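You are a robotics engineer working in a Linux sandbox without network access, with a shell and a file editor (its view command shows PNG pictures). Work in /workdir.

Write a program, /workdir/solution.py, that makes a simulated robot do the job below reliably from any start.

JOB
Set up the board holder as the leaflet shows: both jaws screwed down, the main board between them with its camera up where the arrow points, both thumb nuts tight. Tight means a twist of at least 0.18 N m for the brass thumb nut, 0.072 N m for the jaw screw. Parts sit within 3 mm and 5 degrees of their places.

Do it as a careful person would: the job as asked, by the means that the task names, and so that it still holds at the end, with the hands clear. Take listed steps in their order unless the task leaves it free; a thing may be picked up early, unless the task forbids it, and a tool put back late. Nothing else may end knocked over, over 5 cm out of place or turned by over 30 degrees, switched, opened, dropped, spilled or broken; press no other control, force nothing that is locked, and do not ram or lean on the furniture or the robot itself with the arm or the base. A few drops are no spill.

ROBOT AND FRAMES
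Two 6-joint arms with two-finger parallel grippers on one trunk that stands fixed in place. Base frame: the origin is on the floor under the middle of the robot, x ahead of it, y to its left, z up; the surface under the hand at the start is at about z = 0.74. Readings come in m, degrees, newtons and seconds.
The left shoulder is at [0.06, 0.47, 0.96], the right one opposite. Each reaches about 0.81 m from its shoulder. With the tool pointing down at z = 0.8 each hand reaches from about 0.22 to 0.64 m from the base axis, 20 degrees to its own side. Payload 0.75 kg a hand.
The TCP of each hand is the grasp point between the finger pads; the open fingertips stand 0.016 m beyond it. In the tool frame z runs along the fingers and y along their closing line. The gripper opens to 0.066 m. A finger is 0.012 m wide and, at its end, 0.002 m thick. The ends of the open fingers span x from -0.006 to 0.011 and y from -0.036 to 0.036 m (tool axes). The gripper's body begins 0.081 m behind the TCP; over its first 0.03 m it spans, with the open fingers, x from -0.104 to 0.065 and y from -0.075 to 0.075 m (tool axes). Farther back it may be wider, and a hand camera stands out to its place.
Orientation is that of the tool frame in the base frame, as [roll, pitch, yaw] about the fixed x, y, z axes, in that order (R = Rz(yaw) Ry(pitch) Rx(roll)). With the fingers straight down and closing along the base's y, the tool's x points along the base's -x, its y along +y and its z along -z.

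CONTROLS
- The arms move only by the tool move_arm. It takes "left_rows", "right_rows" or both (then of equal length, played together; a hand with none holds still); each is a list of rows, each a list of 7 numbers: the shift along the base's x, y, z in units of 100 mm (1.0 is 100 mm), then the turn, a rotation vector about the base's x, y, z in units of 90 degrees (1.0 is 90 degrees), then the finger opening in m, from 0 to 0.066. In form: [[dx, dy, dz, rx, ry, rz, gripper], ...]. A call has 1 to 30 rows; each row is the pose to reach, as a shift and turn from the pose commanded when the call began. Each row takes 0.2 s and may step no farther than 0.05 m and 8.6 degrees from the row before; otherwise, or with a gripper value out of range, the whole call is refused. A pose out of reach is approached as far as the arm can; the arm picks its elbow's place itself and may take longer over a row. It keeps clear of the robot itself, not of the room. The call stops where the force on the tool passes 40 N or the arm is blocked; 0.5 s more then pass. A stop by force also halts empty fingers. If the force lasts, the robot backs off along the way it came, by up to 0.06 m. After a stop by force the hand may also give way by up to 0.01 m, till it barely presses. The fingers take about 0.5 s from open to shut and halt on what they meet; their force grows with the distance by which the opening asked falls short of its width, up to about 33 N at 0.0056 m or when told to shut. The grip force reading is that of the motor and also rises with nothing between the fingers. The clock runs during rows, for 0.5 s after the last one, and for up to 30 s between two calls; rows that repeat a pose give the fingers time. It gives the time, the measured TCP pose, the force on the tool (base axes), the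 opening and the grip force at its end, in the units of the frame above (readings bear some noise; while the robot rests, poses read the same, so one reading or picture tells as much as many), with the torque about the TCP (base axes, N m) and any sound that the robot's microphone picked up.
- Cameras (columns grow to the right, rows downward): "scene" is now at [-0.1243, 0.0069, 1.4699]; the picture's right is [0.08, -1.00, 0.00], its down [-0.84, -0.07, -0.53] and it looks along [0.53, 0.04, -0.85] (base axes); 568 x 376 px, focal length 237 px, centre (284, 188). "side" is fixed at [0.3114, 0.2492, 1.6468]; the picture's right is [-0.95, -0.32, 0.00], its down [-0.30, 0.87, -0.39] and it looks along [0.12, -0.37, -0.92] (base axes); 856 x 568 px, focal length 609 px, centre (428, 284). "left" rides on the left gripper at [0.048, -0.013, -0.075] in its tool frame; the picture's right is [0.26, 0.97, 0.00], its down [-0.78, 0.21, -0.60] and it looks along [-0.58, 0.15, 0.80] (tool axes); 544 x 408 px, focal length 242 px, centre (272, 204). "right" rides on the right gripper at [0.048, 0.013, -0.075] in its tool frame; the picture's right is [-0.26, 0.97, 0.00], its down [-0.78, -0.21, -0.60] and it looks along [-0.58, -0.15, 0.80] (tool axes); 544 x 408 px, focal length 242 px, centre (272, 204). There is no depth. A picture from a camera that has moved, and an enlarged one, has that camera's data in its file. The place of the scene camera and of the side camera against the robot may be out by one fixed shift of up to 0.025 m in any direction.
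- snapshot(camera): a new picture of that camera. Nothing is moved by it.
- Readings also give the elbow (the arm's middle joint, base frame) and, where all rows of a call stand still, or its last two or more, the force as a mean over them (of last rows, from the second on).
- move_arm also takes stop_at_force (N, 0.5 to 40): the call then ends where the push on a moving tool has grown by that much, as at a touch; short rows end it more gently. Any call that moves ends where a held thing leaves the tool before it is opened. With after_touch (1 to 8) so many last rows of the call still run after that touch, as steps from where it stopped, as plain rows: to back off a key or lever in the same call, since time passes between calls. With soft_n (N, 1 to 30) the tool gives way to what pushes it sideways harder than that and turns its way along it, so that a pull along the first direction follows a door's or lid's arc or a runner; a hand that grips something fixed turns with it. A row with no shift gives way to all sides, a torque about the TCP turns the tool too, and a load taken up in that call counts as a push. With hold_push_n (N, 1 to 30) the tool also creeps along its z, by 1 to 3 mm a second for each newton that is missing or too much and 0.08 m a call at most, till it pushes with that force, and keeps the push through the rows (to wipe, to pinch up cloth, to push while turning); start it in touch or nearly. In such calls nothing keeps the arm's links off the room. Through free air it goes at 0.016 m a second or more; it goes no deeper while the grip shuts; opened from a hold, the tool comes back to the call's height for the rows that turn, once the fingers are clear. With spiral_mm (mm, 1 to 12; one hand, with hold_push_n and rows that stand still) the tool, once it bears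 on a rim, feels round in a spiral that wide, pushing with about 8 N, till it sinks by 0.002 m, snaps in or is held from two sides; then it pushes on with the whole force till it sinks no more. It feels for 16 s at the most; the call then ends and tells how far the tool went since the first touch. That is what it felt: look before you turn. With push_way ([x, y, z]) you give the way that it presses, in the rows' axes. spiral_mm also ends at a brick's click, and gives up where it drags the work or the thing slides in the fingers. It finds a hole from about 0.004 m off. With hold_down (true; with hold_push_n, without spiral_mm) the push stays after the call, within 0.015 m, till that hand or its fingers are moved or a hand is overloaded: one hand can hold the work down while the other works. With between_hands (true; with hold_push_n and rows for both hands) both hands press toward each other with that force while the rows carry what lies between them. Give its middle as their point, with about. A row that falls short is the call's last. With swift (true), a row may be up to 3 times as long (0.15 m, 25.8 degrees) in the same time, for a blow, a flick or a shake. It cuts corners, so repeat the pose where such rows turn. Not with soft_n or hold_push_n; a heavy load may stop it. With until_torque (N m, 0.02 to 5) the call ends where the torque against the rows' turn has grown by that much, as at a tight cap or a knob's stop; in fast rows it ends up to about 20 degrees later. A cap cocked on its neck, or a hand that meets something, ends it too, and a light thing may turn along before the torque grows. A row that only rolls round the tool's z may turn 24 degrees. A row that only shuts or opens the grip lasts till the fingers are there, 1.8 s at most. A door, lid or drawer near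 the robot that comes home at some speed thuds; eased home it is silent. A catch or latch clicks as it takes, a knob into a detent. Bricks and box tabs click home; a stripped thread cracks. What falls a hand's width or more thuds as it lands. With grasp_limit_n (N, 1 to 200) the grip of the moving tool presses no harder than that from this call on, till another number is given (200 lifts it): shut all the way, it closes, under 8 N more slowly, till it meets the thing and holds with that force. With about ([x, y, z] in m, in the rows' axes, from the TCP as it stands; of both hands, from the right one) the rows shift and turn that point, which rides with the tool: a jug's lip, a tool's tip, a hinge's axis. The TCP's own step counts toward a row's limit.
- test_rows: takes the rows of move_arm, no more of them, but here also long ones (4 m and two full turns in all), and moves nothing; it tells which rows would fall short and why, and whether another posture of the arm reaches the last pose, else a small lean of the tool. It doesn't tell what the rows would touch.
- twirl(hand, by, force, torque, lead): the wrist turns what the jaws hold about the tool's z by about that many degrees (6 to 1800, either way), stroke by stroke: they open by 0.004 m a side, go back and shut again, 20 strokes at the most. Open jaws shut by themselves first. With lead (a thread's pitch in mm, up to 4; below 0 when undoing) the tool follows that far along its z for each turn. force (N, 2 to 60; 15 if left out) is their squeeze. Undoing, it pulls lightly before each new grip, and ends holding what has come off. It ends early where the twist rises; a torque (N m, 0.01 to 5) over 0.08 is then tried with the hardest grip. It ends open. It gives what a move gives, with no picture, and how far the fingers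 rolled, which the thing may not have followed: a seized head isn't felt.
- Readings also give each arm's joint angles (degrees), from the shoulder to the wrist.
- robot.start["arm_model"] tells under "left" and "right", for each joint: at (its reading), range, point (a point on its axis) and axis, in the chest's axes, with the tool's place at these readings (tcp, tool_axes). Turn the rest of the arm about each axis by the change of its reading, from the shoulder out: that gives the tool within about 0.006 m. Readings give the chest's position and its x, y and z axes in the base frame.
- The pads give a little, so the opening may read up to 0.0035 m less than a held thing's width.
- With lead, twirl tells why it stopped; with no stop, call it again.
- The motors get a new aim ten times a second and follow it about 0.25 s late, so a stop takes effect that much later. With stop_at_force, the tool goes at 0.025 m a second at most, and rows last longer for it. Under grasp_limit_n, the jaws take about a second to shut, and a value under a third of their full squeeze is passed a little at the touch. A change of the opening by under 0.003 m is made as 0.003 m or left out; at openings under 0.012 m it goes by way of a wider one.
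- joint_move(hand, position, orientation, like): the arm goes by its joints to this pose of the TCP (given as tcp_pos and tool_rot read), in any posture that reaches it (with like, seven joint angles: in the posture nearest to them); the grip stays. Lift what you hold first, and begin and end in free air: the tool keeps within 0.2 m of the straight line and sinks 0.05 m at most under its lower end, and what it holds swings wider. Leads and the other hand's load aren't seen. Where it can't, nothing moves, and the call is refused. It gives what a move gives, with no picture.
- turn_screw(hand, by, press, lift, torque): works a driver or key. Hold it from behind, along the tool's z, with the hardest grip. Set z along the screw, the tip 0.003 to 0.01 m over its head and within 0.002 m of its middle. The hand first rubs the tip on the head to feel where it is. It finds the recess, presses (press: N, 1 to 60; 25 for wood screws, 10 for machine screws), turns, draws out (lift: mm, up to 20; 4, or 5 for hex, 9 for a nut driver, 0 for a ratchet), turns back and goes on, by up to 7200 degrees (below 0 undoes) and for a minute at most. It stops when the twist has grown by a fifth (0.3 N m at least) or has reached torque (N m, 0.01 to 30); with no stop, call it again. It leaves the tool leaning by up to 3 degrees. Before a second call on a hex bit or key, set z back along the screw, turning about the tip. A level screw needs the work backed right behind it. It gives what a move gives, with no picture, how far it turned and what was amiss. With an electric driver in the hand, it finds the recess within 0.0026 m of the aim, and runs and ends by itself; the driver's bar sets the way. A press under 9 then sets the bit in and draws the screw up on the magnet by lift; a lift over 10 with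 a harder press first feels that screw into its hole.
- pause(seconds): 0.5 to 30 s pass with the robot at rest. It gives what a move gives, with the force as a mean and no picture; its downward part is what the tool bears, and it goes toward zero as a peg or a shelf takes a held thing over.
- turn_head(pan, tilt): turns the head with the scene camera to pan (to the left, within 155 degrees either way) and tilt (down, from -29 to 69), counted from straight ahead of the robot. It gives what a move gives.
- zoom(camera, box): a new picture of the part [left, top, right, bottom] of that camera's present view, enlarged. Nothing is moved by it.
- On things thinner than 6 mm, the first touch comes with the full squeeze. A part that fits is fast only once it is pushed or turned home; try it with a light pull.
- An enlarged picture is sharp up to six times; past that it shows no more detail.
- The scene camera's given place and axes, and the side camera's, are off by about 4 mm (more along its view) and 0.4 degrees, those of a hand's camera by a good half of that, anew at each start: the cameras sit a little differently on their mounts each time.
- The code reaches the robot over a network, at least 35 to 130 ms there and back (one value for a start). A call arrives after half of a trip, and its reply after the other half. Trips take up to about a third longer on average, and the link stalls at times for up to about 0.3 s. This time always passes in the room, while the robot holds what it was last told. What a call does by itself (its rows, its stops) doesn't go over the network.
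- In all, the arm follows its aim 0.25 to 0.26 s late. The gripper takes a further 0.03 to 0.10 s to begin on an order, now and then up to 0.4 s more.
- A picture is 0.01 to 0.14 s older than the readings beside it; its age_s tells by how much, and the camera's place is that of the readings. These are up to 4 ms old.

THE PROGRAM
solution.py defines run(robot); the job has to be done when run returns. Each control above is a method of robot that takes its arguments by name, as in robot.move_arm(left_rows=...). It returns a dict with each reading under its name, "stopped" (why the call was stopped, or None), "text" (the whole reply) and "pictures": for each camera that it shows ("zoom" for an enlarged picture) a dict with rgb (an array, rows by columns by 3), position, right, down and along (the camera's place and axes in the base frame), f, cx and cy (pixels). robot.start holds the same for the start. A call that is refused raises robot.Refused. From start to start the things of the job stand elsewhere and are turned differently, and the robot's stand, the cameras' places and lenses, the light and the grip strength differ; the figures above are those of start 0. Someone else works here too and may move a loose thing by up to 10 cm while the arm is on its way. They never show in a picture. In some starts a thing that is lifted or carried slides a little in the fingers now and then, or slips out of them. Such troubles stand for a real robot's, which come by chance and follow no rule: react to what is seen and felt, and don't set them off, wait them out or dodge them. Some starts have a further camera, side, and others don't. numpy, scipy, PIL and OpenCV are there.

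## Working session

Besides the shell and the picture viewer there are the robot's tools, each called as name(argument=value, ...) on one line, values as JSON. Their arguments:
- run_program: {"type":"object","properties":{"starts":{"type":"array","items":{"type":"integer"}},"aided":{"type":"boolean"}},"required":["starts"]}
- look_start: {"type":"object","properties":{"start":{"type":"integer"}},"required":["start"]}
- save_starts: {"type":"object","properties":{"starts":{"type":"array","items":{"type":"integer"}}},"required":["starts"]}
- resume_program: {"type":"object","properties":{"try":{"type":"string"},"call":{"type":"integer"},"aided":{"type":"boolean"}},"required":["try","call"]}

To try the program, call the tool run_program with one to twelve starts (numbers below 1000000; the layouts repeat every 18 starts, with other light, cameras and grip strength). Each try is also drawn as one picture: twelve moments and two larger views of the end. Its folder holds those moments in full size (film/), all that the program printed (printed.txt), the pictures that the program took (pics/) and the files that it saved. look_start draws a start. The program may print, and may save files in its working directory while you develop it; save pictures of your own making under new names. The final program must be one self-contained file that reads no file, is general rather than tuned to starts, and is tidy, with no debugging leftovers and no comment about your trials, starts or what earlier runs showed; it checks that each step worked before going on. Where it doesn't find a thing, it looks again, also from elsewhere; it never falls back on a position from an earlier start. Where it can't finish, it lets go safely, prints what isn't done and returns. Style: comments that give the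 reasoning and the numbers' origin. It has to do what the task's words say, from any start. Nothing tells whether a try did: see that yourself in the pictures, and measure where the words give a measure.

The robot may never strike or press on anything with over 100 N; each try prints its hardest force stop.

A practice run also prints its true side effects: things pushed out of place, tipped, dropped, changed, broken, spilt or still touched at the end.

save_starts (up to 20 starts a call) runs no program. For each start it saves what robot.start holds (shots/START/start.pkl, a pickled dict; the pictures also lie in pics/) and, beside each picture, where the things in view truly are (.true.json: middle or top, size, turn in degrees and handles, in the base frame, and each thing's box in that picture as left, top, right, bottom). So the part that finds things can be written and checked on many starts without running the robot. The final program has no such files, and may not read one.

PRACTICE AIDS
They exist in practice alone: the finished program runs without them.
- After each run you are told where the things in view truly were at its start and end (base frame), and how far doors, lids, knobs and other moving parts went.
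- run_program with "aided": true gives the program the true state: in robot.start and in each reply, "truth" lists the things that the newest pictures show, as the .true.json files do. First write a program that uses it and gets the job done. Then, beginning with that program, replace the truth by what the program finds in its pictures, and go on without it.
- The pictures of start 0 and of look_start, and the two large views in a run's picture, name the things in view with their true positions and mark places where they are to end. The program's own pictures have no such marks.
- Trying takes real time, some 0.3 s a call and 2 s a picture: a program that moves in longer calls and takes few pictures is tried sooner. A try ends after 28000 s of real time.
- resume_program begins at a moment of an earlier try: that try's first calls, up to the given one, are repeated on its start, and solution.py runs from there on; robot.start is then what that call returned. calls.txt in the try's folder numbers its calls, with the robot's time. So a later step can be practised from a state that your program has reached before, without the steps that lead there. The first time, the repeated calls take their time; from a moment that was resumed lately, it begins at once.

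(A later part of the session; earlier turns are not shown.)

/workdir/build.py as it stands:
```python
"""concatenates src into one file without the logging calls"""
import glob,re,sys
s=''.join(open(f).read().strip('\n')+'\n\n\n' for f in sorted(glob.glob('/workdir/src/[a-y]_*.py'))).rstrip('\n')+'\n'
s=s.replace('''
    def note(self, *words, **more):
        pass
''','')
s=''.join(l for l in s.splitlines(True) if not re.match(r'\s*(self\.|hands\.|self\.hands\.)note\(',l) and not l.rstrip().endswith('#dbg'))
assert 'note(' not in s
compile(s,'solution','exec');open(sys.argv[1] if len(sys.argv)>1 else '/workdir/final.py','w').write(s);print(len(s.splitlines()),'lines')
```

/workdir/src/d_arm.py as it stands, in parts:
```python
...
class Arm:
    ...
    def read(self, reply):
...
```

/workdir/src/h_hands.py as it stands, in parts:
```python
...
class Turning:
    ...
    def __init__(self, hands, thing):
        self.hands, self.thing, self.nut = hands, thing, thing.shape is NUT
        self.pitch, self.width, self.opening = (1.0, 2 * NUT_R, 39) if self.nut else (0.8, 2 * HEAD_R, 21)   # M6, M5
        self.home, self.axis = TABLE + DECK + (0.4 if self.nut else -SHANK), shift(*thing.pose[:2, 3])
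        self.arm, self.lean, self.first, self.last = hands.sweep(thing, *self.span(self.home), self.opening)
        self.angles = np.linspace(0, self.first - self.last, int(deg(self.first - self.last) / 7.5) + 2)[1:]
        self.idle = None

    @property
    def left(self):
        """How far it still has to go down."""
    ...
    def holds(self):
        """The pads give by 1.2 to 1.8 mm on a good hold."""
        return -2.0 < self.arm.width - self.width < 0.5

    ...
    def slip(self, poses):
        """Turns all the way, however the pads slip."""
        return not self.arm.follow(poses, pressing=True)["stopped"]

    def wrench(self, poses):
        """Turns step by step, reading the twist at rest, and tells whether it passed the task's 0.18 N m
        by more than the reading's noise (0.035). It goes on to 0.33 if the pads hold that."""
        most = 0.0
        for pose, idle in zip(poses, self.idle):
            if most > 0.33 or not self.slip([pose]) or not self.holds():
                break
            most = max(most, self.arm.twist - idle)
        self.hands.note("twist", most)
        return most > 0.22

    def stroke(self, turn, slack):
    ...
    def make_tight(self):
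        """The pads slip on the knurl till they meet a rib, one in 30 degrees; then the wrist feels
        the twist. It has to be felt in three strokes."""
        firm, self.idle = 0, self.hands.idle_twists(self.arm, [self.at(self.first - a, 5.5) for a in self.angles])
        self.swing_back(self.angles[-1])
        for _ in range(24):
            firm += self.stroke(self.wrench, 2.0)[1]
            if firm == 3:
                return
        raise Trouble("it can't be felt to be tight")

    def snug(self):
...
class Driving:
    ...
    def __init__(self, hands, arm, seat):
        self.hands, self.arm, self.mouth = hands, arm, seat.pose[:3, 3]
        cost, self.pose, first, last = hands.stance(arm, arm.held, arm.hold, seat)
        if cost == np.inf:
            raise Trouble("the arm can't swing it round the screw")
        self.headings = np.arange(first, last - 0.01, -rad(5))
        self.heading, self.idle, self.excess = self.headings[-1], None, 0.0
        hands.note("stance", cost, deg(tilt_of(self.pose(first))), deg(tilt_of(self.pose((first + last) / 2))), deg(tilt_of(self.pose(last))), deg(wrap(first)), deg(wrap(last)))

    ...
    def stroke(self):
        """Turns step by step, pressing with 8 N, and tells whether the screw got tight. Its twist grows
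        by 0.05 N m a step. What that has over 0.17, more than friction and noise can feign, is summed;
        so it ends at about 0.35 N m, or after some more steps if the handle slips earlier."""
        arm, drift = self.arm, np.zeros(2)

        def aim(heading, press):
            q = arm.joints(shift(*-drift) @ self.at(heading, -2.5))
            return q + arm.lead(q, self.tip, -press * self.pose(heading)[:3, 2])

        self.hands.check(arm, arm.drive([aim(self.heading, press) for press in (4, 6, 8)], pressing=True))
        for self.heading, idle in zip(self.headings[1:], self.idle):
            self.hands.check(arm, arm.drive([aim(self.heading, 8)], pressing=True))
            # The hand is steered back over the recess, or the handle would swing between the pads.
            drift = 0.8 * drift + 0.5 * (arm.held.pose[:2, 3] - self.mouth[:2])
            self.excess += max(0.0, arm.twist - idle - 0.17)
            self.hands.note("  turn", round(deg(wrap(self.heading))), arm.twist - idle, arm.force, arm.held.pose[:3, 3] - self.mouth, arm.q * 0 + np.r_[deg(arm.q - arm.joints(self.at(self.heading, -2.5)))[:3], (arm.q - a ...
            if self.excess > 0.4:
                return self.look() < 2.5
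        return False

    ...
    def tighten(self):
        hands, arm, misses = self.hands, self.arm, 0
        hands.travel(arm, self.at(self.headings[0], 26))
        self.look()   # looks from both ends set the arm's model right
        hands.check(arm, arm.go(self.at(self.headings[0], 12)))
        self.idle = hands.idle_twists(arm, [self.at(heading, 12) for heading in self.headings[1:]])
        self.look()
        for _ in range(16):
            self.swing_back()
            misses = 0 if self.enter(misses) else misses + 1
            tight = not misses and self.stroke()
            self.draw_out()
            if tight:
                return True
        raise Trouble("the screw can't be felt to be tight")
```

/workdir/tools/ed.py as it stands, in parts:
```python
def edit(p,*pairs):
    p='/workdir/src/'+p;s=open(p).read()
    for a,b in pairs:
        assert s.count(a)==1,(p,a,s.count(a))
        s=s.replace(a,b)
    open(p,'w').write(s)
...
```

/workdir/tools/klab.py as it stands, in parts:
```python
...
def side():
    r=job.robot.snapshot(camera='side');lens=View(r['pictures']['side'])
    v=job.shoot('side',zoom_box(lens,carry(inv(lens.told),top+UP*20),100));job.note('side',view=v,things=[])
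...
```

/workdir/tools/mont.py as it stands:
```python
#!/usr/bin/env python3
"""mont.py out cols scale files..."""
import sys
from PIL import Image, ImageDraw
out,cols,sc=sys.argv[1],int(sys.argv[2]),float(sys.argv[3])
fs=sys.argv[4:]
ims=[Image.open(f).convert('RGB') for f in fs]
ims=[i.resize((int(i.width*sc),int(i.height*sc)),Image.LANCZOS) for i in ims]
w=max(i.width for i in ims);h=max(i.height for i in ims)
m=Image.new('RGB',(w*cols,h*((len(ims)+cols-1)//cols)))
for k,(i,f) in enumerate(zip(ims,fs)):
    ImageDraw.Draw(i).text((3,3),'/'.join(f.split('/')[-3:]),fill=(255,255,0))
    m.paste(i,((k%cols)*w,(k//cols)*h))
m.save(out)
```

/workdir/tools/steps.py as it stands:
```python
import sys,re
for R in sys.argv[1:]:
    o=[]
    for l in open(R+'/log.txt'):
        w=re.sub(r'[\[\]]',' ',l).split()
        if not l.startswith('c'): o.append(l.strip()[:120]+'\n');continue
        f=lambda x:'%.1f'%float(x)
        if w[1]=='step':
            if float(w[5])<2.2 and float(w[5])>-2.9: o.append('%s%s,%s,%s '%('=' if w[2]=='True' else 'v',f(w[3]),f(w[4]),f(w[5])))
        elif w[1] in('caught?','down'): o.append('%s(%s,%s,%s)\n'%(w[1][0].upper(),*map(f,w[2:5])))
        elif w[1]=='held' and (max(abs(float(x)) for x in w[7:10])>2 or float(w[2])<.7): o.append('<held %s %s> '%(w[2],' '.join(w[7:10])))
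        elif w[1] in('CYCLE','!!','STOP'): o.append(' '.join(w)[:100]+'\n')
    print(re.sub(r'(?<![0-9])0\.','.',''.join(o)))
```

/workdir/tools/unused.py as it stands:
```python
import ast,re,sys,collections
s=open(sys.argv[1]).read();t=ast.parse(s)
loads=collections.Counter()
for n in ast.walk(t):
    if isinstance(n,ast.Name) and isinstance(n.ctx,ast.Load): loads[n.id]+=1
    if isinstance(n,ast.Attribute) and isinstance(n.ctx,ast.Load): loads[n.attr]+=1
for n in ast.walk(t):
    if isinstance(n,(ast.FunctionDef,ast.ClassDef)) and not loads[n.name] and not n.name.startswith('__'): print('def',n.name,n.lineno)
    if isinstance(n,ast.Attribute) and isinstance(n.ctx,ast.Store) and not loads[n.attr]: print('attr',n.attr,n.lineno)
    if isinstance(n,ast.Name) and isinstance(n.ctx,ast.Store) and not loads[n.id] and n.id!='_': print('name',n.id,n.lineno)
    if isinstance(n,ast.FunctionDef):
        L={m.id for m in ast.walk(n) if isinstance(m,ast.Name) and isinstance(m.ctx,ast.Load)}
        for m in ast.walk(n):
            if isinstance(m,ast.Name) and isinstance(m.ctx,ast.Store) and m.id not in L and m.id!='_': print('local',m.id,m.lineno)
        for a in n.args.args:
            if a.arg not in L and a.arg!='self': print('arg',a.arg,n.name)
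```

run_program(starts=[7,25], aided=true)

```text
start 7: the program ran to its end; ended at 260 s after 214 calls; force stops 0; side effects: none; picture: runs/127_start7/film.png
truly, at the start (base frame, m): blue holder jaw middle [0.66, 0.125, 0.748], turned -74.0 degrees; blue holder jaw middle [0.531, -0.299, 0.748], turned 13.0 degrees; green main board middle [0.373, -0.074, 0.753], turned -78.0 degrees; jaw screw middle [0.47, 0.155, 0.755], turned -90.0 degrees; jaw screw middle [0.47, 0.119, 0.755], turned -90.0 degrees; brass thumb nut middle [0.404, -0.184, 0.746], turned 166.0 degrees; brass thumb nut middle [0.555, -0.376, 0.746], turned -113.0 degrees; stubby screwdriver middle [0.438, 0.225, 0.756], turned -121.0 degrees
truly, at the end (base frame, m): blue holder jaw middle [0.535, -0.009, 0.762], turned 90.0 degrees; blue holder jaw middle [0.534, -0.147, 0.762], turned -90.0 degrees; green main board middle [0.373, -0.074, 0.753], turned -78.0 degrees; jaw screw middle [0.47, 0.155, 0.755], turned -90.0 degrees; jaw screw middle [0.47, 0.119, 0.755], turned -90.0 degrees; brass thumb nut middle [0.404, -0.184, 0.746], turned 166.0 degrees; brass thumb nut middle [0.555, -0.376, 0.746], turned -113.0 degrees; stubby screwdriver middle [0.438, 0.225, 0.756], turned -121.0 degrees; yellow screwdriver middle [0.417, -0.785, 0.81], turned 137.0 degrees

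start 25: the program ran to its end; ended at 263 s after 215 calls; force stops 0; side effects: none; picture: runs/127_start25/film.png
truly, at the start (base frame, m): blue holder jaw middle [0.66, 0.125, 0.748], turned -74.0 degrees; blue holder jaw middle [0.531, -0.299, 0.748], turned 13.0 degrees; green main board middle [0.373, -0.074, 0.753], turned -78.0 degrees; jaw screw middle [0.47, 0.155, 0.755], turned -90.0 degrees; jaw screw middle [0.47, 0.119, 0.755], turned -90.0 degrees; brass thumb nut middle [0.404, -0.184, 0.746], turned 166.0 degrees; brass thumb nut middle [0.555, -0.376, 0.746], turned -113.0 degrees; stubby screwdriver middle [0.437, 0.225, 0.756], turned -121.0 degrees
truly, at the end (base frame, m): blue holder jaw middle [0.535, -0.008, 0.762], turned 89.0 degrees; blue holder jaw middle [0.535, -0.147, 0.762], turned -90.0 degrees; green main board middle [0.373, -0.074, 0.753], turned -78.0 degrees; jaw screw middle [0.47, 0.155, 0.755], turned -90.0 degrees; jaw screw middle [0.47, 0.119, 0.755], turned -90.0 degrees; brass thumb nut middle [0.404, -0.184, 0.746], turned 166.0 degrees; brass thumb nut middle [0.555, -0.376, 0.746], turned -113.0 degrees; stubby screwdriver middle [0.437, 0.225, 0.756], turned -121.0 degrees; yellow screwdriver middle [0.418, -0.785, 0.81], turned 137.0 degrees
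The jaw: it isn't where it was.
```

```bash
cd /workdir; rm steps.py; for d in runs/127*; do grep -v " reg \|step\|survey\|spot\|eye\|stop\|caught" $d/log.txt | cut -c1-100 | grep -A9 "mount jaw 1\|calib" | grep -v "^--" | head -24; done
```

```text
c15 == calibrate left t=12/19
c25 == calibrate right t=37/36
c35 == mount jaw -1 t=56/51
c44 plan 23.09 left 58 False
c47 == pick left jaw (h15 l46) t=74/75
c57 grip [0.04 -0.53 -0.89 0.25 -0.47 0.04] 57.60 33.20
c59 held 0.99 214 [-0.1 -0.0 0.3 -0.4 -0.4 -1.1] #3
c59 == put left [340.0 260.0 740.0] t=86/85
c85 plan 2.36 left 58 True
c88 == pick left jaw (h-119 l-35) t=125/125
c99 grip [0.4 0.9 0.5 0.5 0.7 -0.9] 57.30 32.90
c137 == mount jaw 1 t=168/169
c148 plan -0.30 right 58 True
c161 plan 0.55 right 58 True
c164 == pick right jaw (h-76 l0) t=203/206
c175 grip [-0.30 0.76 -0.11 0.32 0.53 0.61] 57.30 32.60
c177 held 0.95 220 [-0.1 0.2 1.8 0.7 -0.2 -0.5] #14
c177 == put right [540.8 -148.8 753.8] t=216/218
c183 held 0.96 222 [0.2 -0.1 0.4 -0.2 -1.0 0.1] #15
c186 held 1.00 230 [-0.03 -0.01 -0.07 0.07 0.16 -0.09] #16
c198 held 0.99 228 [0.05 -0.02 0.06 -0.05 -0.03 0.05] #17
c15 == calibrate left t=12/20
c25 == calibrate right t=36/36
c35 == mount jaw -1 t=55/51
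c44 plan 25.10 left 60 False
c47 == pick left jaw (h-74 l47) t=77/81
c62 grip [-0.4 0.4 0.1 -0.1 0.3 1.0] 59.90 23.70
c64 held 0.96 225 [-0.13 -0.21 0.32 0.42 -0.62 -0.25] #3
c64 == put left [390.0 110.0 740.0] t=92/94
c91 plan 2.56 right 60 True
c95 == pick right jaw (h-149 l-28) t=133/135
c111 grip [-0.37 -0.61 0.37 0.30 -0.17 0.77] 59.60 23.30
c147 == mount jaw 1 t=185/190
c157 plan -0.30 right 58 True
c160 == pick right jaw (h-76 l0) t=201/208
c171 grip [-0.15 0.80 0.15 -0.35 0.61 0.58] 57.40 24.00
c173 held 0.99 221 [-0.1 -0.2 -0.6 1.1 -0.1 -0.5] #13
c173 == put right [534.7 -144.6 753.8] t=213/219
c179 held 0.99 221 [0.09 -0.02 0.05 -0.01 -0.58 -0.06] #14
c182 held 0.99 222 [-0.02 -0.00 -0.04 0.02 0.08 -0.03] #15
c194 held 1.00 223 [0.03 -0.00 0.01 -0.03 -0.05 0.02] #16
c204 down [-0.5 -0.7 -28.1] 27.20
```

```bash
cd /workdir; python build.py; ls runs/111_start45 | head -20; grep -o "green main board middle[^;]*" runs/111_start45/*.txt | head; grep "survey" runs/111_start45/log.txt | tail -3 | cut -c1-200; grep -n "mount board" -A12 runs/111_start45/log.txt | grep -v "reg\|survey" | cut -c1-140 | head -12
```

```text
2332 lines
calls.txt
ck1066_put.pkl
ck1193_mount.pkl
ck1193_put.pkl
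ck1297_mount.pkl
ck1297_put.pkl
ck132_mount.pkl
ck1343_put.pkl
ck1418_mount.pkl
ck168_put.pkl
ck16_mount.pkl
ck204_mount.pkl
ck228_put.pkl
ck272_tighten.pkl
ck489_mount.pkl
ck518_put.pkl
ck546_tighten.pkl
ck54_put.pkl
ck761_mount.pkl
ck93_put.pkl
c1752 survey nut(247,-244,747) nut(243,-169,747) ock(329,144,748)
c1759 survey nut(245,-242,747) nut(241,-167,747) ock(327,146,748)
c1766 survey nut(247,-243,747) nut(243,-168,747) ock(329,146,748)
798:c1418 == mount board 0 t=1818/1615
800-c1427 plan 0.29 right 16 True
801-c1430 spot 0.00 [-0.00 -0.00 0.00 0.00 -0.00 0.00] #74
806-c1461 == scan left board [392.6 130.1 740.0] t=1853/1647
807-c1464 == scan left board [392.6 -69.9 740.0] t=1858/1650
808-c1467 == scan left board [392.6 -199.9 740.0] t=1863/1654
809-c1470 == scan left board [236.0 60.0 740.0] t=1867/1656
810-c1473 == scan left board [236.0 230.0 740.0] t=1872/1659
```

View /workdir/runs/111_start45/film.png

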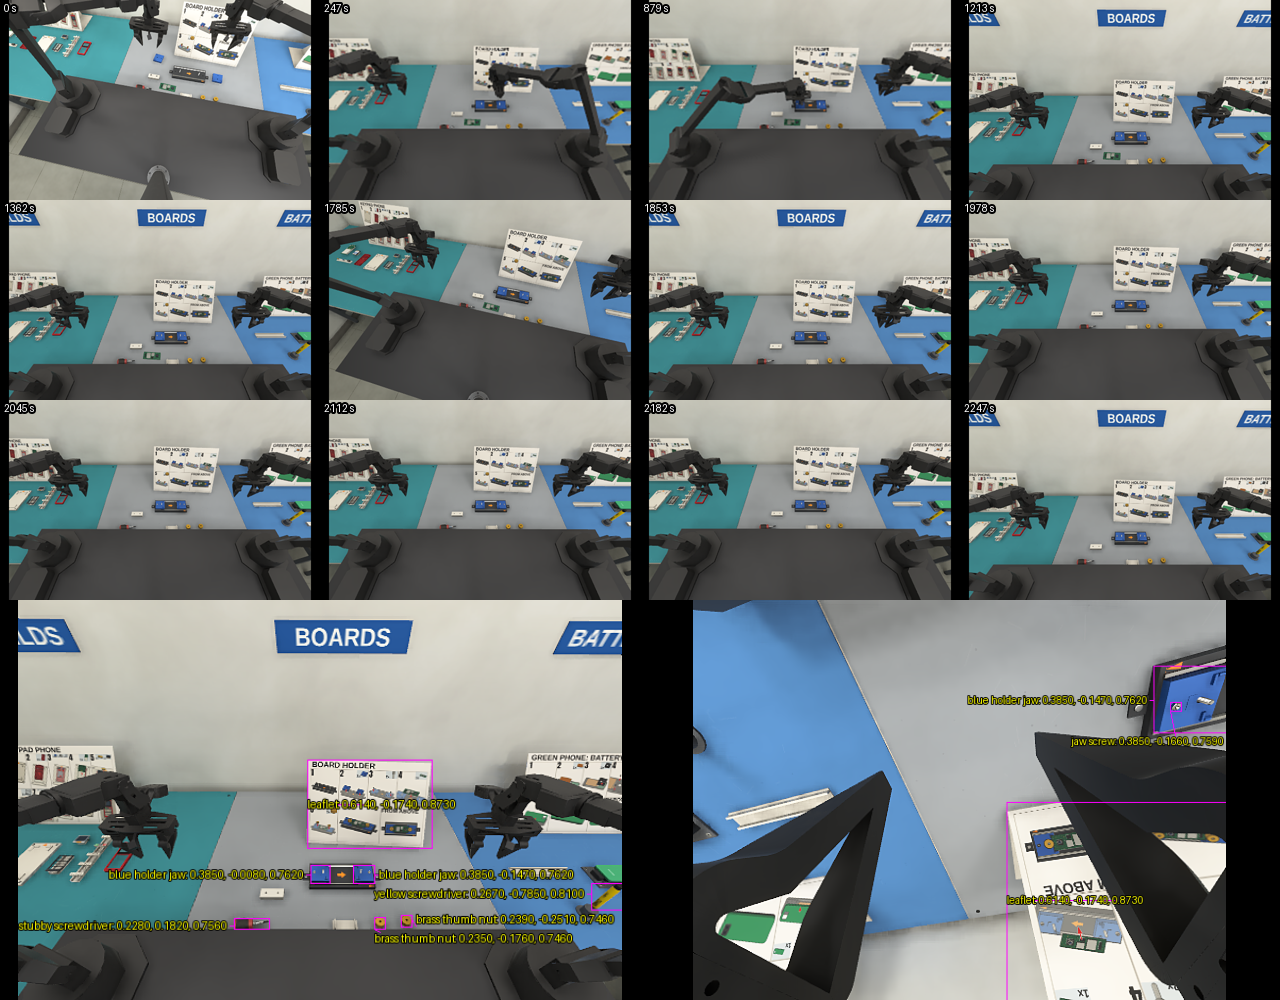

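```bash
cd /workdir; python - <<'EOF'
exec(open('tools/ed.py').read())
edit('h_hands.py',('''        self.idle = None

    @property
    def left''','''        self.idle, self.twist = None, 0.0

    @property
    def left'''),
('''        most = 0.0
        for pose, idle in zip(poses, self.idle):
            if most > 0.33 or not self.slip([pose]) or not self.holds():
                break
            most = max(most, self.arm.twist - idle)
        self.hands.note("twist", most)
        return most > 0.22
''','''        self.twist = 0.0
        for pose, idle in zip(poses, self.idle):
            if self.twist > 0.33 or not self.slip([pose]) or not self.holds():
                break
            self.twist = max(self.twist, self.arm.twist - idle)
        self.hands.note("twist", self.twist)
        return self.twist > 0.22
'''),
('''            if firm == 3:
                return
''','''            if firm == 3:
                print("A thumb nut is tight, at %.2f N m." % self.twist)
                return
'''),
('''self.heading, self.idle, self.excess = self.headings[-1], None, 0.0''','''self.heading, self.idle, self.twist, self.excess = self.headings[-1], None, 0.0, 0.0'''),
('''            self.excess += max(0.0, arm.twist - idle - 0.17)
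''','''            self.twist = arm.twist - idle
            self.excess += max(0.0, self.twist - 0.17)
'''),
('''            if tight:
                return True
''','''            if tight:
                print("A screw is tight, at %.2f N m." % self.twist)
                return True
'''))
EOF
cp -r src tools/src_ctx15b; python build.py solution.py; python tools/unused.py solution.py; awk 'length>120' solution.py | wc -l; grep -n "open(\|import \|dbg\|truth" solution.py; md5sum solution.py
```

```text
2335 lines
0
10:import functools
11:import itertools
13:import cv2
14:import numpy as np
15:from scipy.spatial import ConvexHull
16:from scipy.spatial.transform import Rotation
9512211beecfe727f3f3167bb2624790  solution.py
```

run_program(starts=[143,144,145,146,147,148])

```text
start 143: the program ran to its end; ended at 2509 s after 2073 calls; force stops 0; side effects: none; picture: runs/128_start143/film.png
truly, at the start (base frame, m): blue holder jaw middle [0.615, 0.273, 0.748], turned -152.0 degrees; blue holder jaw middle [0.521, -0.182, 0.748], turned -7.0 degrees; green main board middle [0.343, 0.013, 0.748], turned -101.0 degrees; jaw screw middle [0.47, 0.219, 0.755], turned -90.0 degrees; brass thumb nut middle [0.397, -0.116, 0.746], turned -72.0 degrees; brass thumb nut middle [0.433, -0.221, 0.746], turned -104.0 degrees; stubby screwdriver middle [0.342, 0.172, 0.756], turned -72.0 degrees
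truly, at the end (base frame, m): blue holder jaw middle [0.535, 0.091, 0.762], turned 90.0 degrees; blue holder jaw middle [0.535, -0.046, 0.762], turned -90.0 degrees; green main board middle [0.535, 0.022, 0.768], turned -90.0 degrees; jaw screw middle [0.535, -0.066, 0.759], turned 10.0 degrees; jaw screw middle [0.535, 0.11, 0.759], turned -14.0 degrees; brass thumb nut middle [0.535, 0.082, 0.773], turned -93.0 degrees; brass thumb nut middle [0.535, -0.038, 0.773], turned 97.0 degrees; stubby screwdriver middle [0.343, 0.172, 0.756], turned -72.0 degrees; yellow screwdriver middle [0.417, -0.685, 0.81], turned 137.0 degrees
A screw is tight, at 0.39 N m.
A screw is tight, at 0.32 N m.
A thumb nut is tight, at 0.43 N m.
A thumb nut is tight, at 0.53 N m.

start 144: the program ran to its end; ended at 2334 s after 1937 calls; force stops 1, the hardest at 40 N; side effects: none; picture: runs/128_start144/film.png
truly, at the start (base frame, m): blue holder jaw middle [0.502, 0.169, 0.748], turned 127.0 degrees; blue holder jaw middle [0.485, -0.205, 0.748], turned 13.0 degrees; green main board middle [0.334, 0.076, 0.742], turned -103.0 degrees; jaw screw middle [0.42, 0.205, 0.755], turned -90.0 degrees; jaw screw middle [0.42, 0.169, 0.755], turned -90.0 degrees; brass thumb nut middle [0.412, -0.186, 0.746], turned -58.0 degrees; brass thumb nut middle [0.444, -0.313, 0.746], turned 1.0 degrees; stubby screwdriver middle [0.328, 0.217, 0.756], turned -102.0 degrees; leaflet middle [0.748, -0.066, 0.873], turned -100.0 degrees
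truly, at the end (base frame, m): blue holder jaw middle [0.485, 0.042, 0.762], turned 90.0 degrees; blue holder jaw middle [0.485, -0.096, 0.762], turned -90.0 degrees; green main board middle [0.485, -0.027, 0.768], turned -90.0 degrees; jaw screw middle [0.485, 0.06, 0.759], turned -18.0 degrees; jaw screw middle [0.485, -0.116, 0.759], turned -145.0 degrees; brass thumb nut middle [0.485, 0.032, 0.773], turned 146.0 degrees; brass thumb nut middle [0.485, -0.088, 0.773], turned -149.0 degrees; stubby screwdriver middle [0.328, 0.217, 0.756], turned -102.0 degrees; yellow screwdriver middle [0.367, -0.735, 0.81], turned 137.0 degrees
The jaw: it isn't where it was.
A screw is tight, at 0.33 N m.
A screw is tight, at 0.32 N m.
A thumb nut is tight, at 0.35 N m.
A thumb nut is tight, at 0.58 N m.

start 145: the program ran to its end; ended at 2256 s after 1774 calls; force stops 1, the hardest at 40 N; side effects: none; picture: runs/128_start145/film.png
truly, at the start (base frame, m): blue holder jaw middle [0.384, 0.107, 0.748], turned 154.0 degrees; blue holder jaw middle [0.445, -0.313, 0.748], turned 163.0 degrees; green main board middle [0.235, -0.072, 0.753], turned -100.0 degrees; jaw screw middle [0.32, 0.155, 0.755], turned -90.0 degrees; jaw screw middle [0.32, 0.119, 0.755], turned -90.0 degrees; brass thumb nut middle [0.291, -0.212, 0.746], turned -53.0 degrees; brass thumb nut middle [0.311, -0.34, 0.746], turned -107.0 degrees; stubby screwdriver middle [0.243, 0.171, 0.756], turned -58.0 degrees; leaflet middle [0.604, -0.029, 0.873], turned -99.0 degrees
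truly, at the end (base frame, m): blue holder jaw middle [0.385, -0.008, 0.762], turned 90.0 degrees; blue holder jaw middle [0.384, -0.147, 0.762], turned -90.0 degrees; green main board middle [0.384, -0.078, 0.768], turned -90.0 degrees; jaw screw middle [0.385, 0.01, 0.759], turned -24.0 degrees; jaw screw middle [0.385, -0.166, 0.759], turned 14.0 degrees; brass thumb nut middle [0.385, -0.018, 0.773], turned -27.0 degrees; brass thumb nut middle [0.385, -0.138, 0.773], turned -110.0 degrees; stubby screwdriver middle [0.241, 0.172, 0.756], turned -58.0 degrees; yellow screwdriver middle [0.267, -0.785, 0.81], turned 137.0 degrees; key row one to three middle [0.385, 0.772, 0.754], turned -90.0 degrees
The jaw: the fingers don't get down to it.
A screw is tight, at 0.33 N m.
A screw is tight, at 0.35 N m.
A thumb nut is tight, at 0.39 N m.
A thumb nut is tight, at 0.43 N m.

start 146: the program ran to its end; ended at 2146 s after 1665 calls; force stops 0; side effects: none; picture: runs/128_start146/film.png
truly, at the start (base frame, m): blue holder jaw middle [0.437, 0.116, 0.748], turned -167.0 degrees; blue holder jaw middle [0.426, -0.259, 0.748], turned -33.0 degrees; green main board middle [0.287, 0.013, 0.742], turned -123.0 degrees; jaw screw middle [0.32, 0.155, 0.755], turned -90.0 degrees; jaw screw middle [0.32, 0.119, 0.755], turned -90.0 degrees; brass thumb nut middle [0.303, -0.218, 0.746], turned -80.0 degrees; brass thumb nut middle [0.272, -0.362, 0.746], turned -66.0 degrees; stubby screwdriver middle [0.217, 0.16, 0.756], turned -83.0 degrees; leaflet middle [0.7, -0.18, 0.873], turned -86.0 degrees
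truly, at the end (base frame, m): blue holder jaw middle [0.385, -0.009, 0.762], turned 90.0 degrees; blue holder jaw middle [0.385, -0.147, 0.762], turned -90.0 degrees; green main board middle [0.385, -0.078, 0.768], turned -90.0 degrees; jaw screw middle [0.385, -0.166, 0.759], turned 23.0 degrees; brass thumb nut middle [0.385, -0.018, 0.773], turned 35.0 degrees; brass thumb nut middle [0.385, -0.137, 0.773], turned -92.0 degrees; stubby screwdriver middle [0.211, 0.161, 0.756], turned -87.0 degrees; yellow screwdriver middle [0.268, -0.785, 0.81], turned 137.0 degrees; key row one to three middle [0.385, 0.772, 0.754], turned -90.0 degrees
The screw: it isn't where it was.
A screw is tight, at 0.36 N m.
A screw is tight, at 0.35 N m.
A thumb nut is tight, at 0.41 N m.
A thumb nut is tight, at 0.45 N m.

start 147: the program ran to its end; ended at 813 s after 742 calls; force stops 0; side effects: bh jaw1 on the floor; bh screw0 on the floor; picture: runs/128_start147/film.png
truly, at the start (base frame, m): blue holder jaw middle [0.68, 0.22, 0.748], turned -173.0 degrees; blue holder jaw middle [0.567, -0.173, 0.748], turned 8.0 degrees; green main board middle [0.34, 0.035, 0.742], turned -87.0 degrees; jaw screw middle [0.47, 0.219, 0.755], turned -90.0 degrees; brass thumb nut middle [0.384, -0.058, 0.746], turned 87.0 degrees; brass thumb nut middle [0.331, -0.143, 0.746], turned -77.0 degrees; stubby screwdriver middle [0.359, 0.159, 0.756], turned -71.0 degrees
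truly, at the end (base frame, m): blue holder jaw middle [0.535, 0.092, 0.762], turned 90.0 degrees; blue holder jaw middle [0.323, -0.607, 0.007], turned -86.0 degrees; green main board middle [0.34, 0.035, 0.742], turned -87.0 degrees; brass thumb nut middle [0.384, -0.058, 0.746], turned 87.0 degrees; brass thumb nut middle [0.331, -0.143, 0.746], turned -77.0 degrees; stubby screwdriver middle [0.359, 0.159, 0.756], turned -71.0 degrees; yellow screwdriver middle [0.418, -0.685, 0.81], turned 137.0 degrees
The screw: it isn't to be seen in its place.
A jaw has come off its place and is fitted again.
The jaw: it isn't where it was.
The jaw: no loose jaw is to be had.
The jaw: no loose jaw is to be had.
The jaw: no loose jaw is to be had.
The jaw: no loose jaw is to be had.
The jaw: no loose jaw is to be had.
The jaw: no loose jaw is to be had.
Giving up, as the jaw can't be done.
Not done: jaw, screw, screw, driver, driver, driver, board, thumb nut, thumb nut.

start 148: the program ran to its end; ended at 1973 s after 1517 calls; force stops 0; side effects: none; picture: runs/128_start148/film.png
truly, at the start (base frame, m): blue holder jaw middle [0.537, 0.068, 0.748], turned 151.0 degrees; blue holder jaw middle [0.572, -0.363, 0.748], turned -98.0 degrees; green main board middle [0.357, -0.095, 0.75], turned -119.0 degrees; jaw screw middle [0.47, 0.105, 0.755], turned -90.0 degrees; jaw screw middle [0.47, 0.069, 0.755], turned -90.0 degrees; brass thumb nut middle [0.43, -0.317, 0.746], turned -144.0 degrees; brass thumb nut middle [0.412, -0.372, 0.746], turned -104.0 degrees; stubby screwdriver middle [0.339, 0.063, 0.756], turned -82.0 degrees
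truly, at the end (base frame, m): blue holder jaw middle [0.535, -0.058, 0.762], turned 90.0 degrees; blue holder jaw middle [0.535, -0.197, 0.762], turned -90.0 degrees; green main board middle [0.357, -0.095, 0.75], turned -119.0 degrees; jaw screw middle [0.535, -0.04, 0.759], turned 175.0 degrees; jaw screw middle [0.535, -0.215, 0.759], turned -61.0 degrees; brass thumb nut middle [0.43, -0.317, 0.746], turned -144.0 degrees; brass thumb nut middle [0.412, -0.372, 0.746], turned -104.0 degrees; stubby screwdriver middle [0.339, 0.061, 0.756], turned -83.0 degrees
A screw is tight, at 0.38 N m.
A screw is tight, at 0.38 N m.
The board: no loose board is to be had.
The board: no loose board is to be had.
The board: no loose board is to be had.
The board: no loose board is to be had.
The board: no loose board is to be had.
The board: no loose board is to be had.
Giving up, as the board can't be done.
Not done: board, thumb nut, thumb nut.
```

```bash
cd /workdir; echo "exec(open('/workdir/hook.py').read())" > solution.py; d=runs/128_start147; ls $d; ls $d/pics | grep -v json | sed -n 1,400p | tr '\n' ' ' | sed 's/.png//g' | cut -c1-1500; echo; awk '{printf "%s:%s:%s ",$1,$2,substr($4,1,4)}' $d/calls.txt | tr ' ' '\n' | sed -n 195,275p | tr '\n' ' '
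```

```text
calls.txt
film
film.png
pics
printed.txt
solution.py
000_left 000_right 000_scene 000_side 005_scene 006_zoom 007_zoom 009_scene 010_zoom 011_zoom 012_zoom 013_zoom 014_zoom 015_zoom 016_zoom 017_zoom 021_left 024_left 029_left 035_right 038_right 042_right 046_scene 047_zoom 048_zoom 049_zoom 050_zoom 051_zoom 052_zoom 053_zoom 054_zoom 059_zoom 061_zoom 079_zoom 086_left 087_zoom 089_left 090_zoom 104_left 105_zoom 128_left 129_zoom 134_scene 135_zoom 136_zoom 137_zoom 138_zoom 139_zoom 140_zoom 141_zoom 145_zoom 147_zoom 160_right 165_right 166_right 168_right 169_right 177_right 178_right 193_right 194_zoom 198_scene 199_zoom 200_zoom 201_zoom 202_zoom 203_zoom 204_zoom 205_zoom 206_zoom 209_zoom 212_zoom 232_zoom 238_left 239_zoom 241_left 242_zoom 261_zoom 303_left 304_zoom 307_left 308_zoom 310_left 311_zoom 316_scene 317_zoom 318_zoom 319_zoom 321_scene 322_zoom 323_zoom 324_zoom 325_zoom 326_zoom 327_zoom 328_zoom 329_zoom 330_zoom 334_right 335_zoom 337_right 338_zoom 350_zoom 373_scene 374_zoom 375_zoom 376_zoom 377_zoom 378_zoom 379_zoom 380_zoom 383_zoom 388_scene 389_zoom 390_zoom 391_zoom 392_zoom 393_zoom 394_zoom 396_scene 397_zoom 398_zoom 399_zoom 400_zoom 401_zoom 402_zoom 404_scene 405_zoom 406_zoom 407_zoom 408_zoom 409_zoom 410_zoom 412_scene 413_zoom 414_zoom 415_zoom 416_zoom 417_zoom 418_zoom 421_left 424_left 427_left 430_left 434_left 438_right 441_right 444_right 448_right 451_right 455_scene 456_zoom 457_zoom 458_zoom 459_zoom 460_zoom 461_zoom 463_scene 464_zoom 465_zoom 466_zoom 467_zoom 468_zoom

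195:209.0:move 196:209.8:move 197:210.7:move 198:211.5:move 199:212.2:move 200:213.1:move 201:213.8:move 202:214.6:move 203:215.4:move 204:216.4:move 205:218.4:move 206:218.5:zoom 207:220.7:move 208:227.4:move 209:230.8:move 210:231.6:move 211:231.7:snap 212:231.8:zoom 213:232.9:move 214:232.9:snap 215:233.1:zoom 216:234.0:move 217:234.9:move 218:235.9:move 219:236.7:move 220:237.5:move 221:238.3:move 222:239.1:move 223:239.9:move 224:240.7:move 225:241.5:move 226:242.3:move 227:243.1:move 228:243.9:move 229:244.7:move 230:245.5:move 231:246.3:move 232:247.1:move 233:247.2:zoom 234:248.0:move 235:248.8:move 236:249.6:move 237:250.4:move 238:251.2:move 239:252.0:move 240:252.8:move 241:253.6:move 242:254.5:move 243:255.3:move 244:256.1:move 245:256.9:move 246:257.7:move 247:258.5:move 248:259.3:move 249:260.1:move 250:260.9:move 251:261.7:move 252:262.5:move 253:263.5:move 254:264.5:move 255:265.3:move 256:266.1:move 257:266.9:move 258:267.7:move 259:268.5:move 260:269.3:move 261:270.1:move 262:271.1:move 263:271.9:move 264:272.7:move 265:273.5:move 266:274.2:move 267:275.0:move 268:275.8:move 269:276.6:move 270:277.4:move 271:279.3:move 272:280.6:move 273:280.7:snap 274:280.8:zoom 275:281.9:move 
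```

```bash
cd /workdir; d=runs/128_start147/pics; rm -f /tmp/a.png; python tools/mont.py /tmp/a.png 3 0.75 $d/238_left.png $d/242_zoom.png $d/261_zoom.png $d/303_left.png $d/304_zoom.png $d/232_zoom.png; cat > tools/peek_solution.py <<'EOF'
def run(robot):
    r=robot.start;s=open('/workdir/side.txt').read().strip()
    print({k[len(s)+1:]:v for k,v in r.items() if k.startswith(s+'_') and 'elbow' not in k},r.get('stopped'))
    r=robot.snapshot(camera=s)
    print([(t['name'][-5:],t['centre'],t.get('yaw'),t.get('tilt')) for t in r['truth'] if 'jaw' in t['name']])
EOF
echo left > side.txt
```

```text
(no output)
```

View /tmp/a.png

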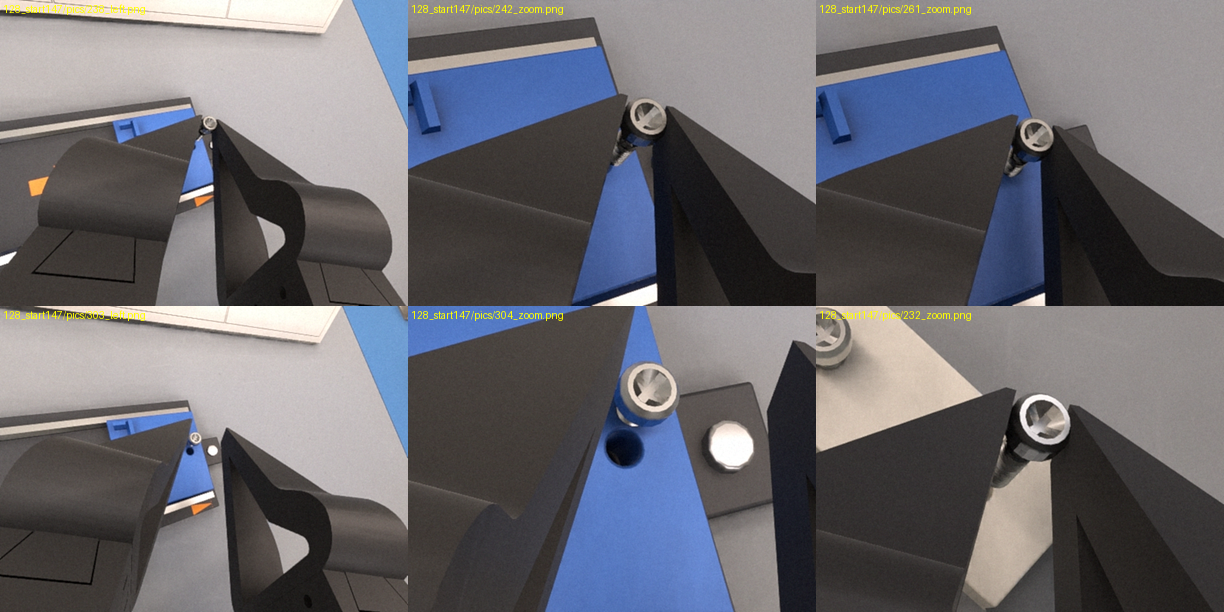

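```bash
cd /workdir; cp tools/peek_solution.py solution.py
```

```text
(no output)
```

resume_program(try="128_start147", call=232, aided=true)

```text
start 147: the program ran to its end; ended at 247 s after 1 calls; force stops 0; side effects: bh screw0 is still touched; picture: runs/129_start147/film.png
truly, at the start (base frame, m): blue holder jaw middle [0.68, 0.22, 0.748], turned -173.0 degrees; blue holder jaw middle [0.567, -0.173, 0.748], turned 8.0 degrees; green main board middle [0.34, 0.035, 0.742], turned -87.0 degrees; jaw screw middle [0.47, 0.219, 0.755], turned -90.0 degrees; brass thumb nut middle [0.384, -0.058, 0.746], turned 87.0 degrees; brass thumb nut middle [0.331, -0.143, 0.746], turned -77.0 degrees; stubby screwdriver middle [0.359, 0.159, 0.756], turned -71.0 degrees
truly, at the end (base frame, m): blue holder jaw middle [0.535, 0.092, 0.762], turned 90.0 degrees; blue holder jaw middle [0.535, -0.047, 0.762], turned -89.0 degrees; green main board middle [0.34, 0.035, 0.742], turned -87.0 degrees; jaw screw middle [0.535, -0.066, 0.773], turned 26.0 degrees; brass thumb nut middle [0.384, -0.058, 0.746], turned 87.0 degrees; brass thumb nut middle [0.331, -0.143, 0.746], turned -77.0 degrees; leaflet middle [0.758, -0.103, 0.873], turned -93.0 degrees; stubby screwdriver middle [0.359, 0.159, 0.756], turned -71.0 degrees; yellow screwdriver middle [0.418, -0.685, 0.81], turned 137.0 degrees
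{'tcp_pos': [0.5254, -0.062, 0.7838], 'tool_rot': [176.7, -52.5, -28.1], 'ft_force': [-3.5, 6.5, 4.3], 'wrist_torque': [-0.17, -0.08, -0.19], 'gripper_width': 0.0077, 'grasp_force': 25.9, 'joint angles': [53.5, 62.0, 0.0, 56.4, -57.7, 19.9, -108.2]} None
[('r jaw', [0.535, 0.092, 0.762], 90.0, 0), ('r jaw', [0.535, -0.047, 0.762], -89.0, 0), ('screw', [0.535, -0.066, 0.773], 26.0, 5), ('screw', [0.47, 0.219, 0.755], -90.0, 0)]
```

resume_program(try="128_start147", call=252, aided=true)

```text
start 147: the program ran to its end; ended at 263 s after 1 calls; force stops 0; side effects: bh screw0 is still touched; picture: runs/130_start147/film.png
truly, at the start (base frame, m): blue holder jaw middle [0.68, 0.22, 0.748], turned -173.0 degrees; blue holder jaw middle [0.567, -0.173, 0.748], turned 8.0 degrees; green main board middle [0.34, 0.035, 0.742], turned -87.0 degrees; jaw screw middle [0.47, 0.219, 0.755], turned -90.0 degrees; brass thumb nut middle [0.384, -0.058, 0.746], turned 87.0 degrees; brass thumb nut middle [0.331, -0.143, 0.746], turned -77.0 degrees; stubby screwdriver middle [0.359, 0.159, 0.756], turned -71.0 degrees
truly, at the end (base frame, m): blue holder jaw middle [0.535, 0.092, 0.762], turned 90.0 degrees; blue holder jaw middle [0.535, -0.047, 0.762], turned -90.0 degrees; green main board middle [0.34, 0.035, 0.742], turned -87.0 degrees; jaw screw middle [0.536, -0.067, 0.766], turned 24.0 degrees; brass thumb nut middle [0.384, -0.058, 0.746], turned 87.0 degrees; brass thumb nut middle [0.331, -0.143, 0.746], turned -77.0 degrees; leaflet middle [0.758, -0.103, 0.873], turned -93.0 degrees; stubby screwdriver middle [0.359, 0.159, 0.756], turned -71.0 degrees; yellow screwdriver middle [0.418, -0.685, 0.81], turned 137.0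 degrees
{'tcp_pos': [0.5266, -0.063, 0.7768], 'tool_rot': [-179.5, -53.6, -33.8], 'ft_force': [3.4, -4.3, -3.5], 'wrist_torque': [-0.05, -0.11, -0.04], 'gripper_width': 0.0077, 'grasp_force': 25.9, 'joint angles': [53.3, 63.0, 0.0, 56.6, -62.7, 18.2, -106.7]} None
[('r jaw', [0.535, 0.092, 0.762], 90.0, 0), ('r jaw', [0.535, -0.047, 0.762], -90.0, 0), ('screw', [0.536, -0.067, 0.766], 24.0, 6)]
```

resume_program(try="128_start147", call=270, aided=true)

```text
start 147: the program ran to its end; ended at 278 s after 1 calls; force stops 0; side effects: bh jaw1 is still touched; bh screw0 is still touched; picture: runs/131_start147/film.png
truly, at the start (base frame, m): blue holder jaw middle [0.68, 0.22, 0.748], turned -173.0 degrees; blue holder jaw middle [0.567, -0.173, 0.748], turned 8.0 degrees; green main board middle [0.34, 0.035, 0.742], turned -87.0 degrees; jaw screw middle [0.47, 0.219, 0.755], turned -90.0 degrees; brass thumb nut middle [0.384, -0.058, 0.746], turned 87.0 degrees; brass thumb nut middle [0.331, -0.143, 0.746], turned -77.0 degrees; stubby screwdriver middle [0.359, 0.159, 0.756], turned -71.0 degrees
truly, at the end (base frame, m): blue holder jaw middle [0.535, 0.092, 0.762], turned 90.0 degrees; blue holder jaw middle [0.535, -0.047, 0.762], turned -89.0 degrees; green main board middle [0.34, 0.035, 0.742], turned -87.0 degrees; jaw screw middle [0.536, -0.067, 0.767], turned 29.0 degrees; brass thumb nut middle [0.384, -0.058, 0.746], turned 87.0 degrees; brass thumb nut middle [0.331, -0.143, 0.746], turned -77.0 degrees; leaflet middle [0.758, -0.103, 0.873], turned -93.0 degrees; stubby screwdriver middle [0.359, 0.159, 0.756], turned -71.0 degrees; yellow screwdriver middle [0.418, -0.685, 0.81], turned 137.0 degrees
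{'tcp_pos': [0.5274, -0.062, 0.7775], 'tool_rot': [167.7, -52.1, -17.9], 'ft_force': [4.7, -7.6, -4.3], 'wrist_torque': [0.12, 0.0, 0.24], 'gripper_width': 0.0077, 'grasp_force': 25.9, 'joint angles': [53.1, 62.8, 0.0, 56.5, -60.2, 18.1, -99.6]} None
[('r jaw', [0.535, 0.092, 0.762], 90.0, 0), ('r jaw', [0.535, -0.047, 0.762], -89.0, 0), ('screw', [0.536, -0.066, 0.767], 29.0, 6)]
```

```bash
cd /workdir; cat > solution.py <<'EOF'
def run(robot):
    s='left'
    def show(tag,r):
        t=robot.snapshot(camera=s)['truth']
        print(tag,'%.1f'%r['clock'],[round(x*1000,1) for x in r[s+'_tcp_pos']],r[s+'_ft_force'],r[s+'_gripper_width'],r[s+'_grasp_force'],r.get('stopped') or '',
          [([round(c*1000) for c in x['centre']],x.get('yaw'),x.get('tilt')) for x in t if 'jaw' in x['name'] and x['centre'][1]<0])
    def grip(w,**k): return robot.move_arm(left_rows=[[0,0,0,0,0,0,w]],**k)
    for n in (12,5,2,1): show('lim%d'%n,grip(0,grasp_limit_n=n))
    show('12',grip(0.012));show('19',grip(0.019,grasp_limit_n=200))
EOF
```

```text
(no output)
```

resume_program(try="128_start147", call=270, aided=true)

```text
start 147: the program ran to its end; ended at 286 s after 12 calls; force stops 0; side effects: none; picture: runs/132_start147/film.png
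truly, at the start (base frame, m): blue holder jaw middle [0.68, 0.22, 0.748], turned -173.0 degrees; blue holder jaw middle [0.567, -0.173, 0.748], turned 8.0 degrees; green main board middle [0.34, 0.035, 0.742], turned -87.0 degrees; jaw screw middle [0.47, 0.219, 0.755], turned -90.0 degrees; brass thumb nut middle [0.384, -0.058, 0.746], turned 87.0 degrees; brass thumb nut middle [0.331, -0.143, 0.746], turned -77.0 degrees; stubby screwdriver middle [0.359, 0.159, 0.756], turned -71.0 degrees
truly, at the end (base frame, m): blue holder jaw middle [0.535, 0.092, 0.762], turned 90.0 degrees; blue holder jaw middle [0.535, -0.046, 0.762], turned -90.0 degrees; green main board middle [0.34, 0.035, 0.742], turned -87.0 degrees; jaw screw middle [0.535, -0.066, 0.764], turned 116.0 degrees; brass thumb nut middle [0.384, -0.058, 0.746], turned 87.0 degrees; brass thumb nut middle [0.331, -0.143, 0.746], turned -77.0 degrees; leaflet middle [0.758, -0.103, 0.873], turned -93.0 degrees; stubby screwdriver middle [0.359, 0.159, 0.756], turned -71.0 degrees; yellow screwdriver middle [0.418, -0.685, 0.81], turned 137.0 degrees
lim12 278.7 [527.4, -62.3, 777.5] [5.3, -9.8, -5.7] 0.0081 13.8  [([535, -47, 762], -89.0, 0), ([536, -67, 767], 29.0, 6)]
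lim5 280.1 [527.3, -62.3, 777.5] [5.6, -10.0, -6.2] 0.0084 5.7  [([535, -47, 762], -89.0, 0), ([536, -67, 767], 29.0, 6)]
lim2 281.5 [527.3, -62.1, 777.6] [3.8, -6.2, -4.1] 0.0087 3.5  [([535, -47, 762], -89.0, 0), ([536, -66, 767], 29.0, 6)]
lim1 282.9 [527.2, -62.0, 777.6] [1.2, -3.9, -2.4] 0.0087 2.7  [([535, -47, 762], -89.0, 0), ([536, -66, 767], 29.0, 6)]
12 284.3 [528.2, -61.4, 777.7] [4.9, -8.2, -3.9] 0.0118 0.1  [([535, -46, 762], -90.0, 0), ([535, -66, 764], 116.0, 0)]
19 285.4 [528.0, -61.6, 778.1] [1.1, -1.6, -1.7] 0.0186 0.1  [([535, -46, 762], -90.0, 0), ([535, -66, 764], 116.0, 0)]
```

```bash
cd /workdir; cat > solution.py <<'EOF'
import time,random
def run(robot):
    s='left';L=open('/workdir/queue.txt').read().split();open('/workdir/queue.txt','w').write(' '.join(L[1:]));kind=L[0]
    time.sleep(random.random())
    def grip(w,**k): return robot.move_arm(left_rows=[[0,0,0,0,0,0,w]],**k)
    if kind=='soft': grip(0,grasp_limit_n=2);grip(0.012)
    if kind=='narrow': grip(0.012)
    if kind=='plain': grip(0.019)
    t=robot.snapshot(camera=s)['truth']
    print(kind,[([round(c*1000) for c in x['centre']],x.get('yaw'),x.get('tilt')) for x in t if 'jaw' in x['name'] and x['centre'][1]<70])
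EOF
echo plain plain narrow > queue.txt
```

```text
(no output)
```

resume_program(try="128_start147", call=270, aided=true)

```text
start 147: the program ran to its end; ended at 280 s after 2 calls; force stops 0; side effects: none; picture: runs/133_start147/film.png
truly, at the start (base frame, m): blue holder jaw middle [0.68, 0.22, 0.748], turned -173.0 degrees; blue holder jaw middle [0.567, -0.173, 0.748], turned 8.0 degrees; green main board middle [0.34, 0.035, 0.742], turned -87.0 degrees; jaw screw middle [0.47, 0.219, 0.755], turned -90.0 degrees; brass thumb nut middle [0.384, -0.058, 0.746], turned 87.0 degrees; brass thumb nut middle [0.331, -0.143, 0.746], turned -77.0 degrees; stubby screwdriver middle [0.359, 0.159, 0.756], turned -71.0 degrees
truly, at the end (base frame, m): blue holder jaw middle [0.535, 0.092, 0.762], turned 90.0 degrees; blue holder jaw middle [0.535, -0.046, 0.762], turned -90.0 degrees; green main board middle [0.34, 0.035, 0.742], turned -87.0 degrees; jaw screw middle [0.535, -0.065, 0.764], turned 173.0 degrees; brass thumb nut middle [0.384, -0.058, 0.746], turned 87.0 degrees; brass thumb nut middle [0.331, -0.143, 0.746], turned -77.0 degrees; leaflet middle [0.758, -0.103, 0.873], turned -93.0 degrees; stubby screwdriver middle [0.359, 0.159, 0.756], turned -71.0 degrees; yellow screwdriver middle [0.418, -0.685, 0.81], turned 137.0 degrees
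plain [([535, 92, 762], 90.0, 0), ([535, -46, 762], -90.0, 0), ([535, -65, 764], 173.0, 0)]
```

resume_program(try="128_start147", call=270, aided=true)

```text
start 147: the program ran to its end; ended at 280 s after 2 calls; force stops 0; side effects: none; picture: runs/134_start147/film.png
truly, at the start (base frame, m): blue holder jaw middle [0.68, 0.22, 0.748], turned -173.0 degrees; blue holder jaw middle [0.567, -0.173, 0.748], turned 8.0 degrees; green main board middle [0.34, 0.035, 0.742], turned -87.0 degrees; jaw screw middle [0.47, 0.219, 0.755], turned -90.0 degrees; brass thumb nut middle [0.384, -0.058, 0.746], turned 87.0 degrees; brass thumb nut middle [0.331, -0.143, 0.746], turned -77.0 degrees; stubby screwdriver middle [0.359, 0.159, 0.756], turned -71.0 degrees
truly, at the end (base frame, m): blue holder jaw middle [0.535, 0.092, 0.762], turned 90.0 degrees; blue holder jaw middle [0.535, -0.047, 0.762], turned -91.0 degrees; green main board middle [0.34, 0.035, 0.742], turned -87.0 degrees; jaw screw middle [0.535, -0.065, 0.764], turned 24.0 degrees; brass thumb nut middle [0.384, -0.058, 0.746], turned 87.0 degrees; brass thumb nut middle [0.331, -0.143, 0.746], turned -77.0 degrees; leaflet middle [0.758, -0.103, 0.873], turned -93.0 degrees; stubby screwdriver middle [0.359, 0.159, 0.756], turned -71.0 degrees; yellow screwdriver middle [0.418, -0.685, 0.81], turned 137.0 degrees
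plain [([535, 92, 762], 90.0, 0), ([535, -47, 762], -91.0, 0), ([535, -65, 764], 24.0, 0)]
```

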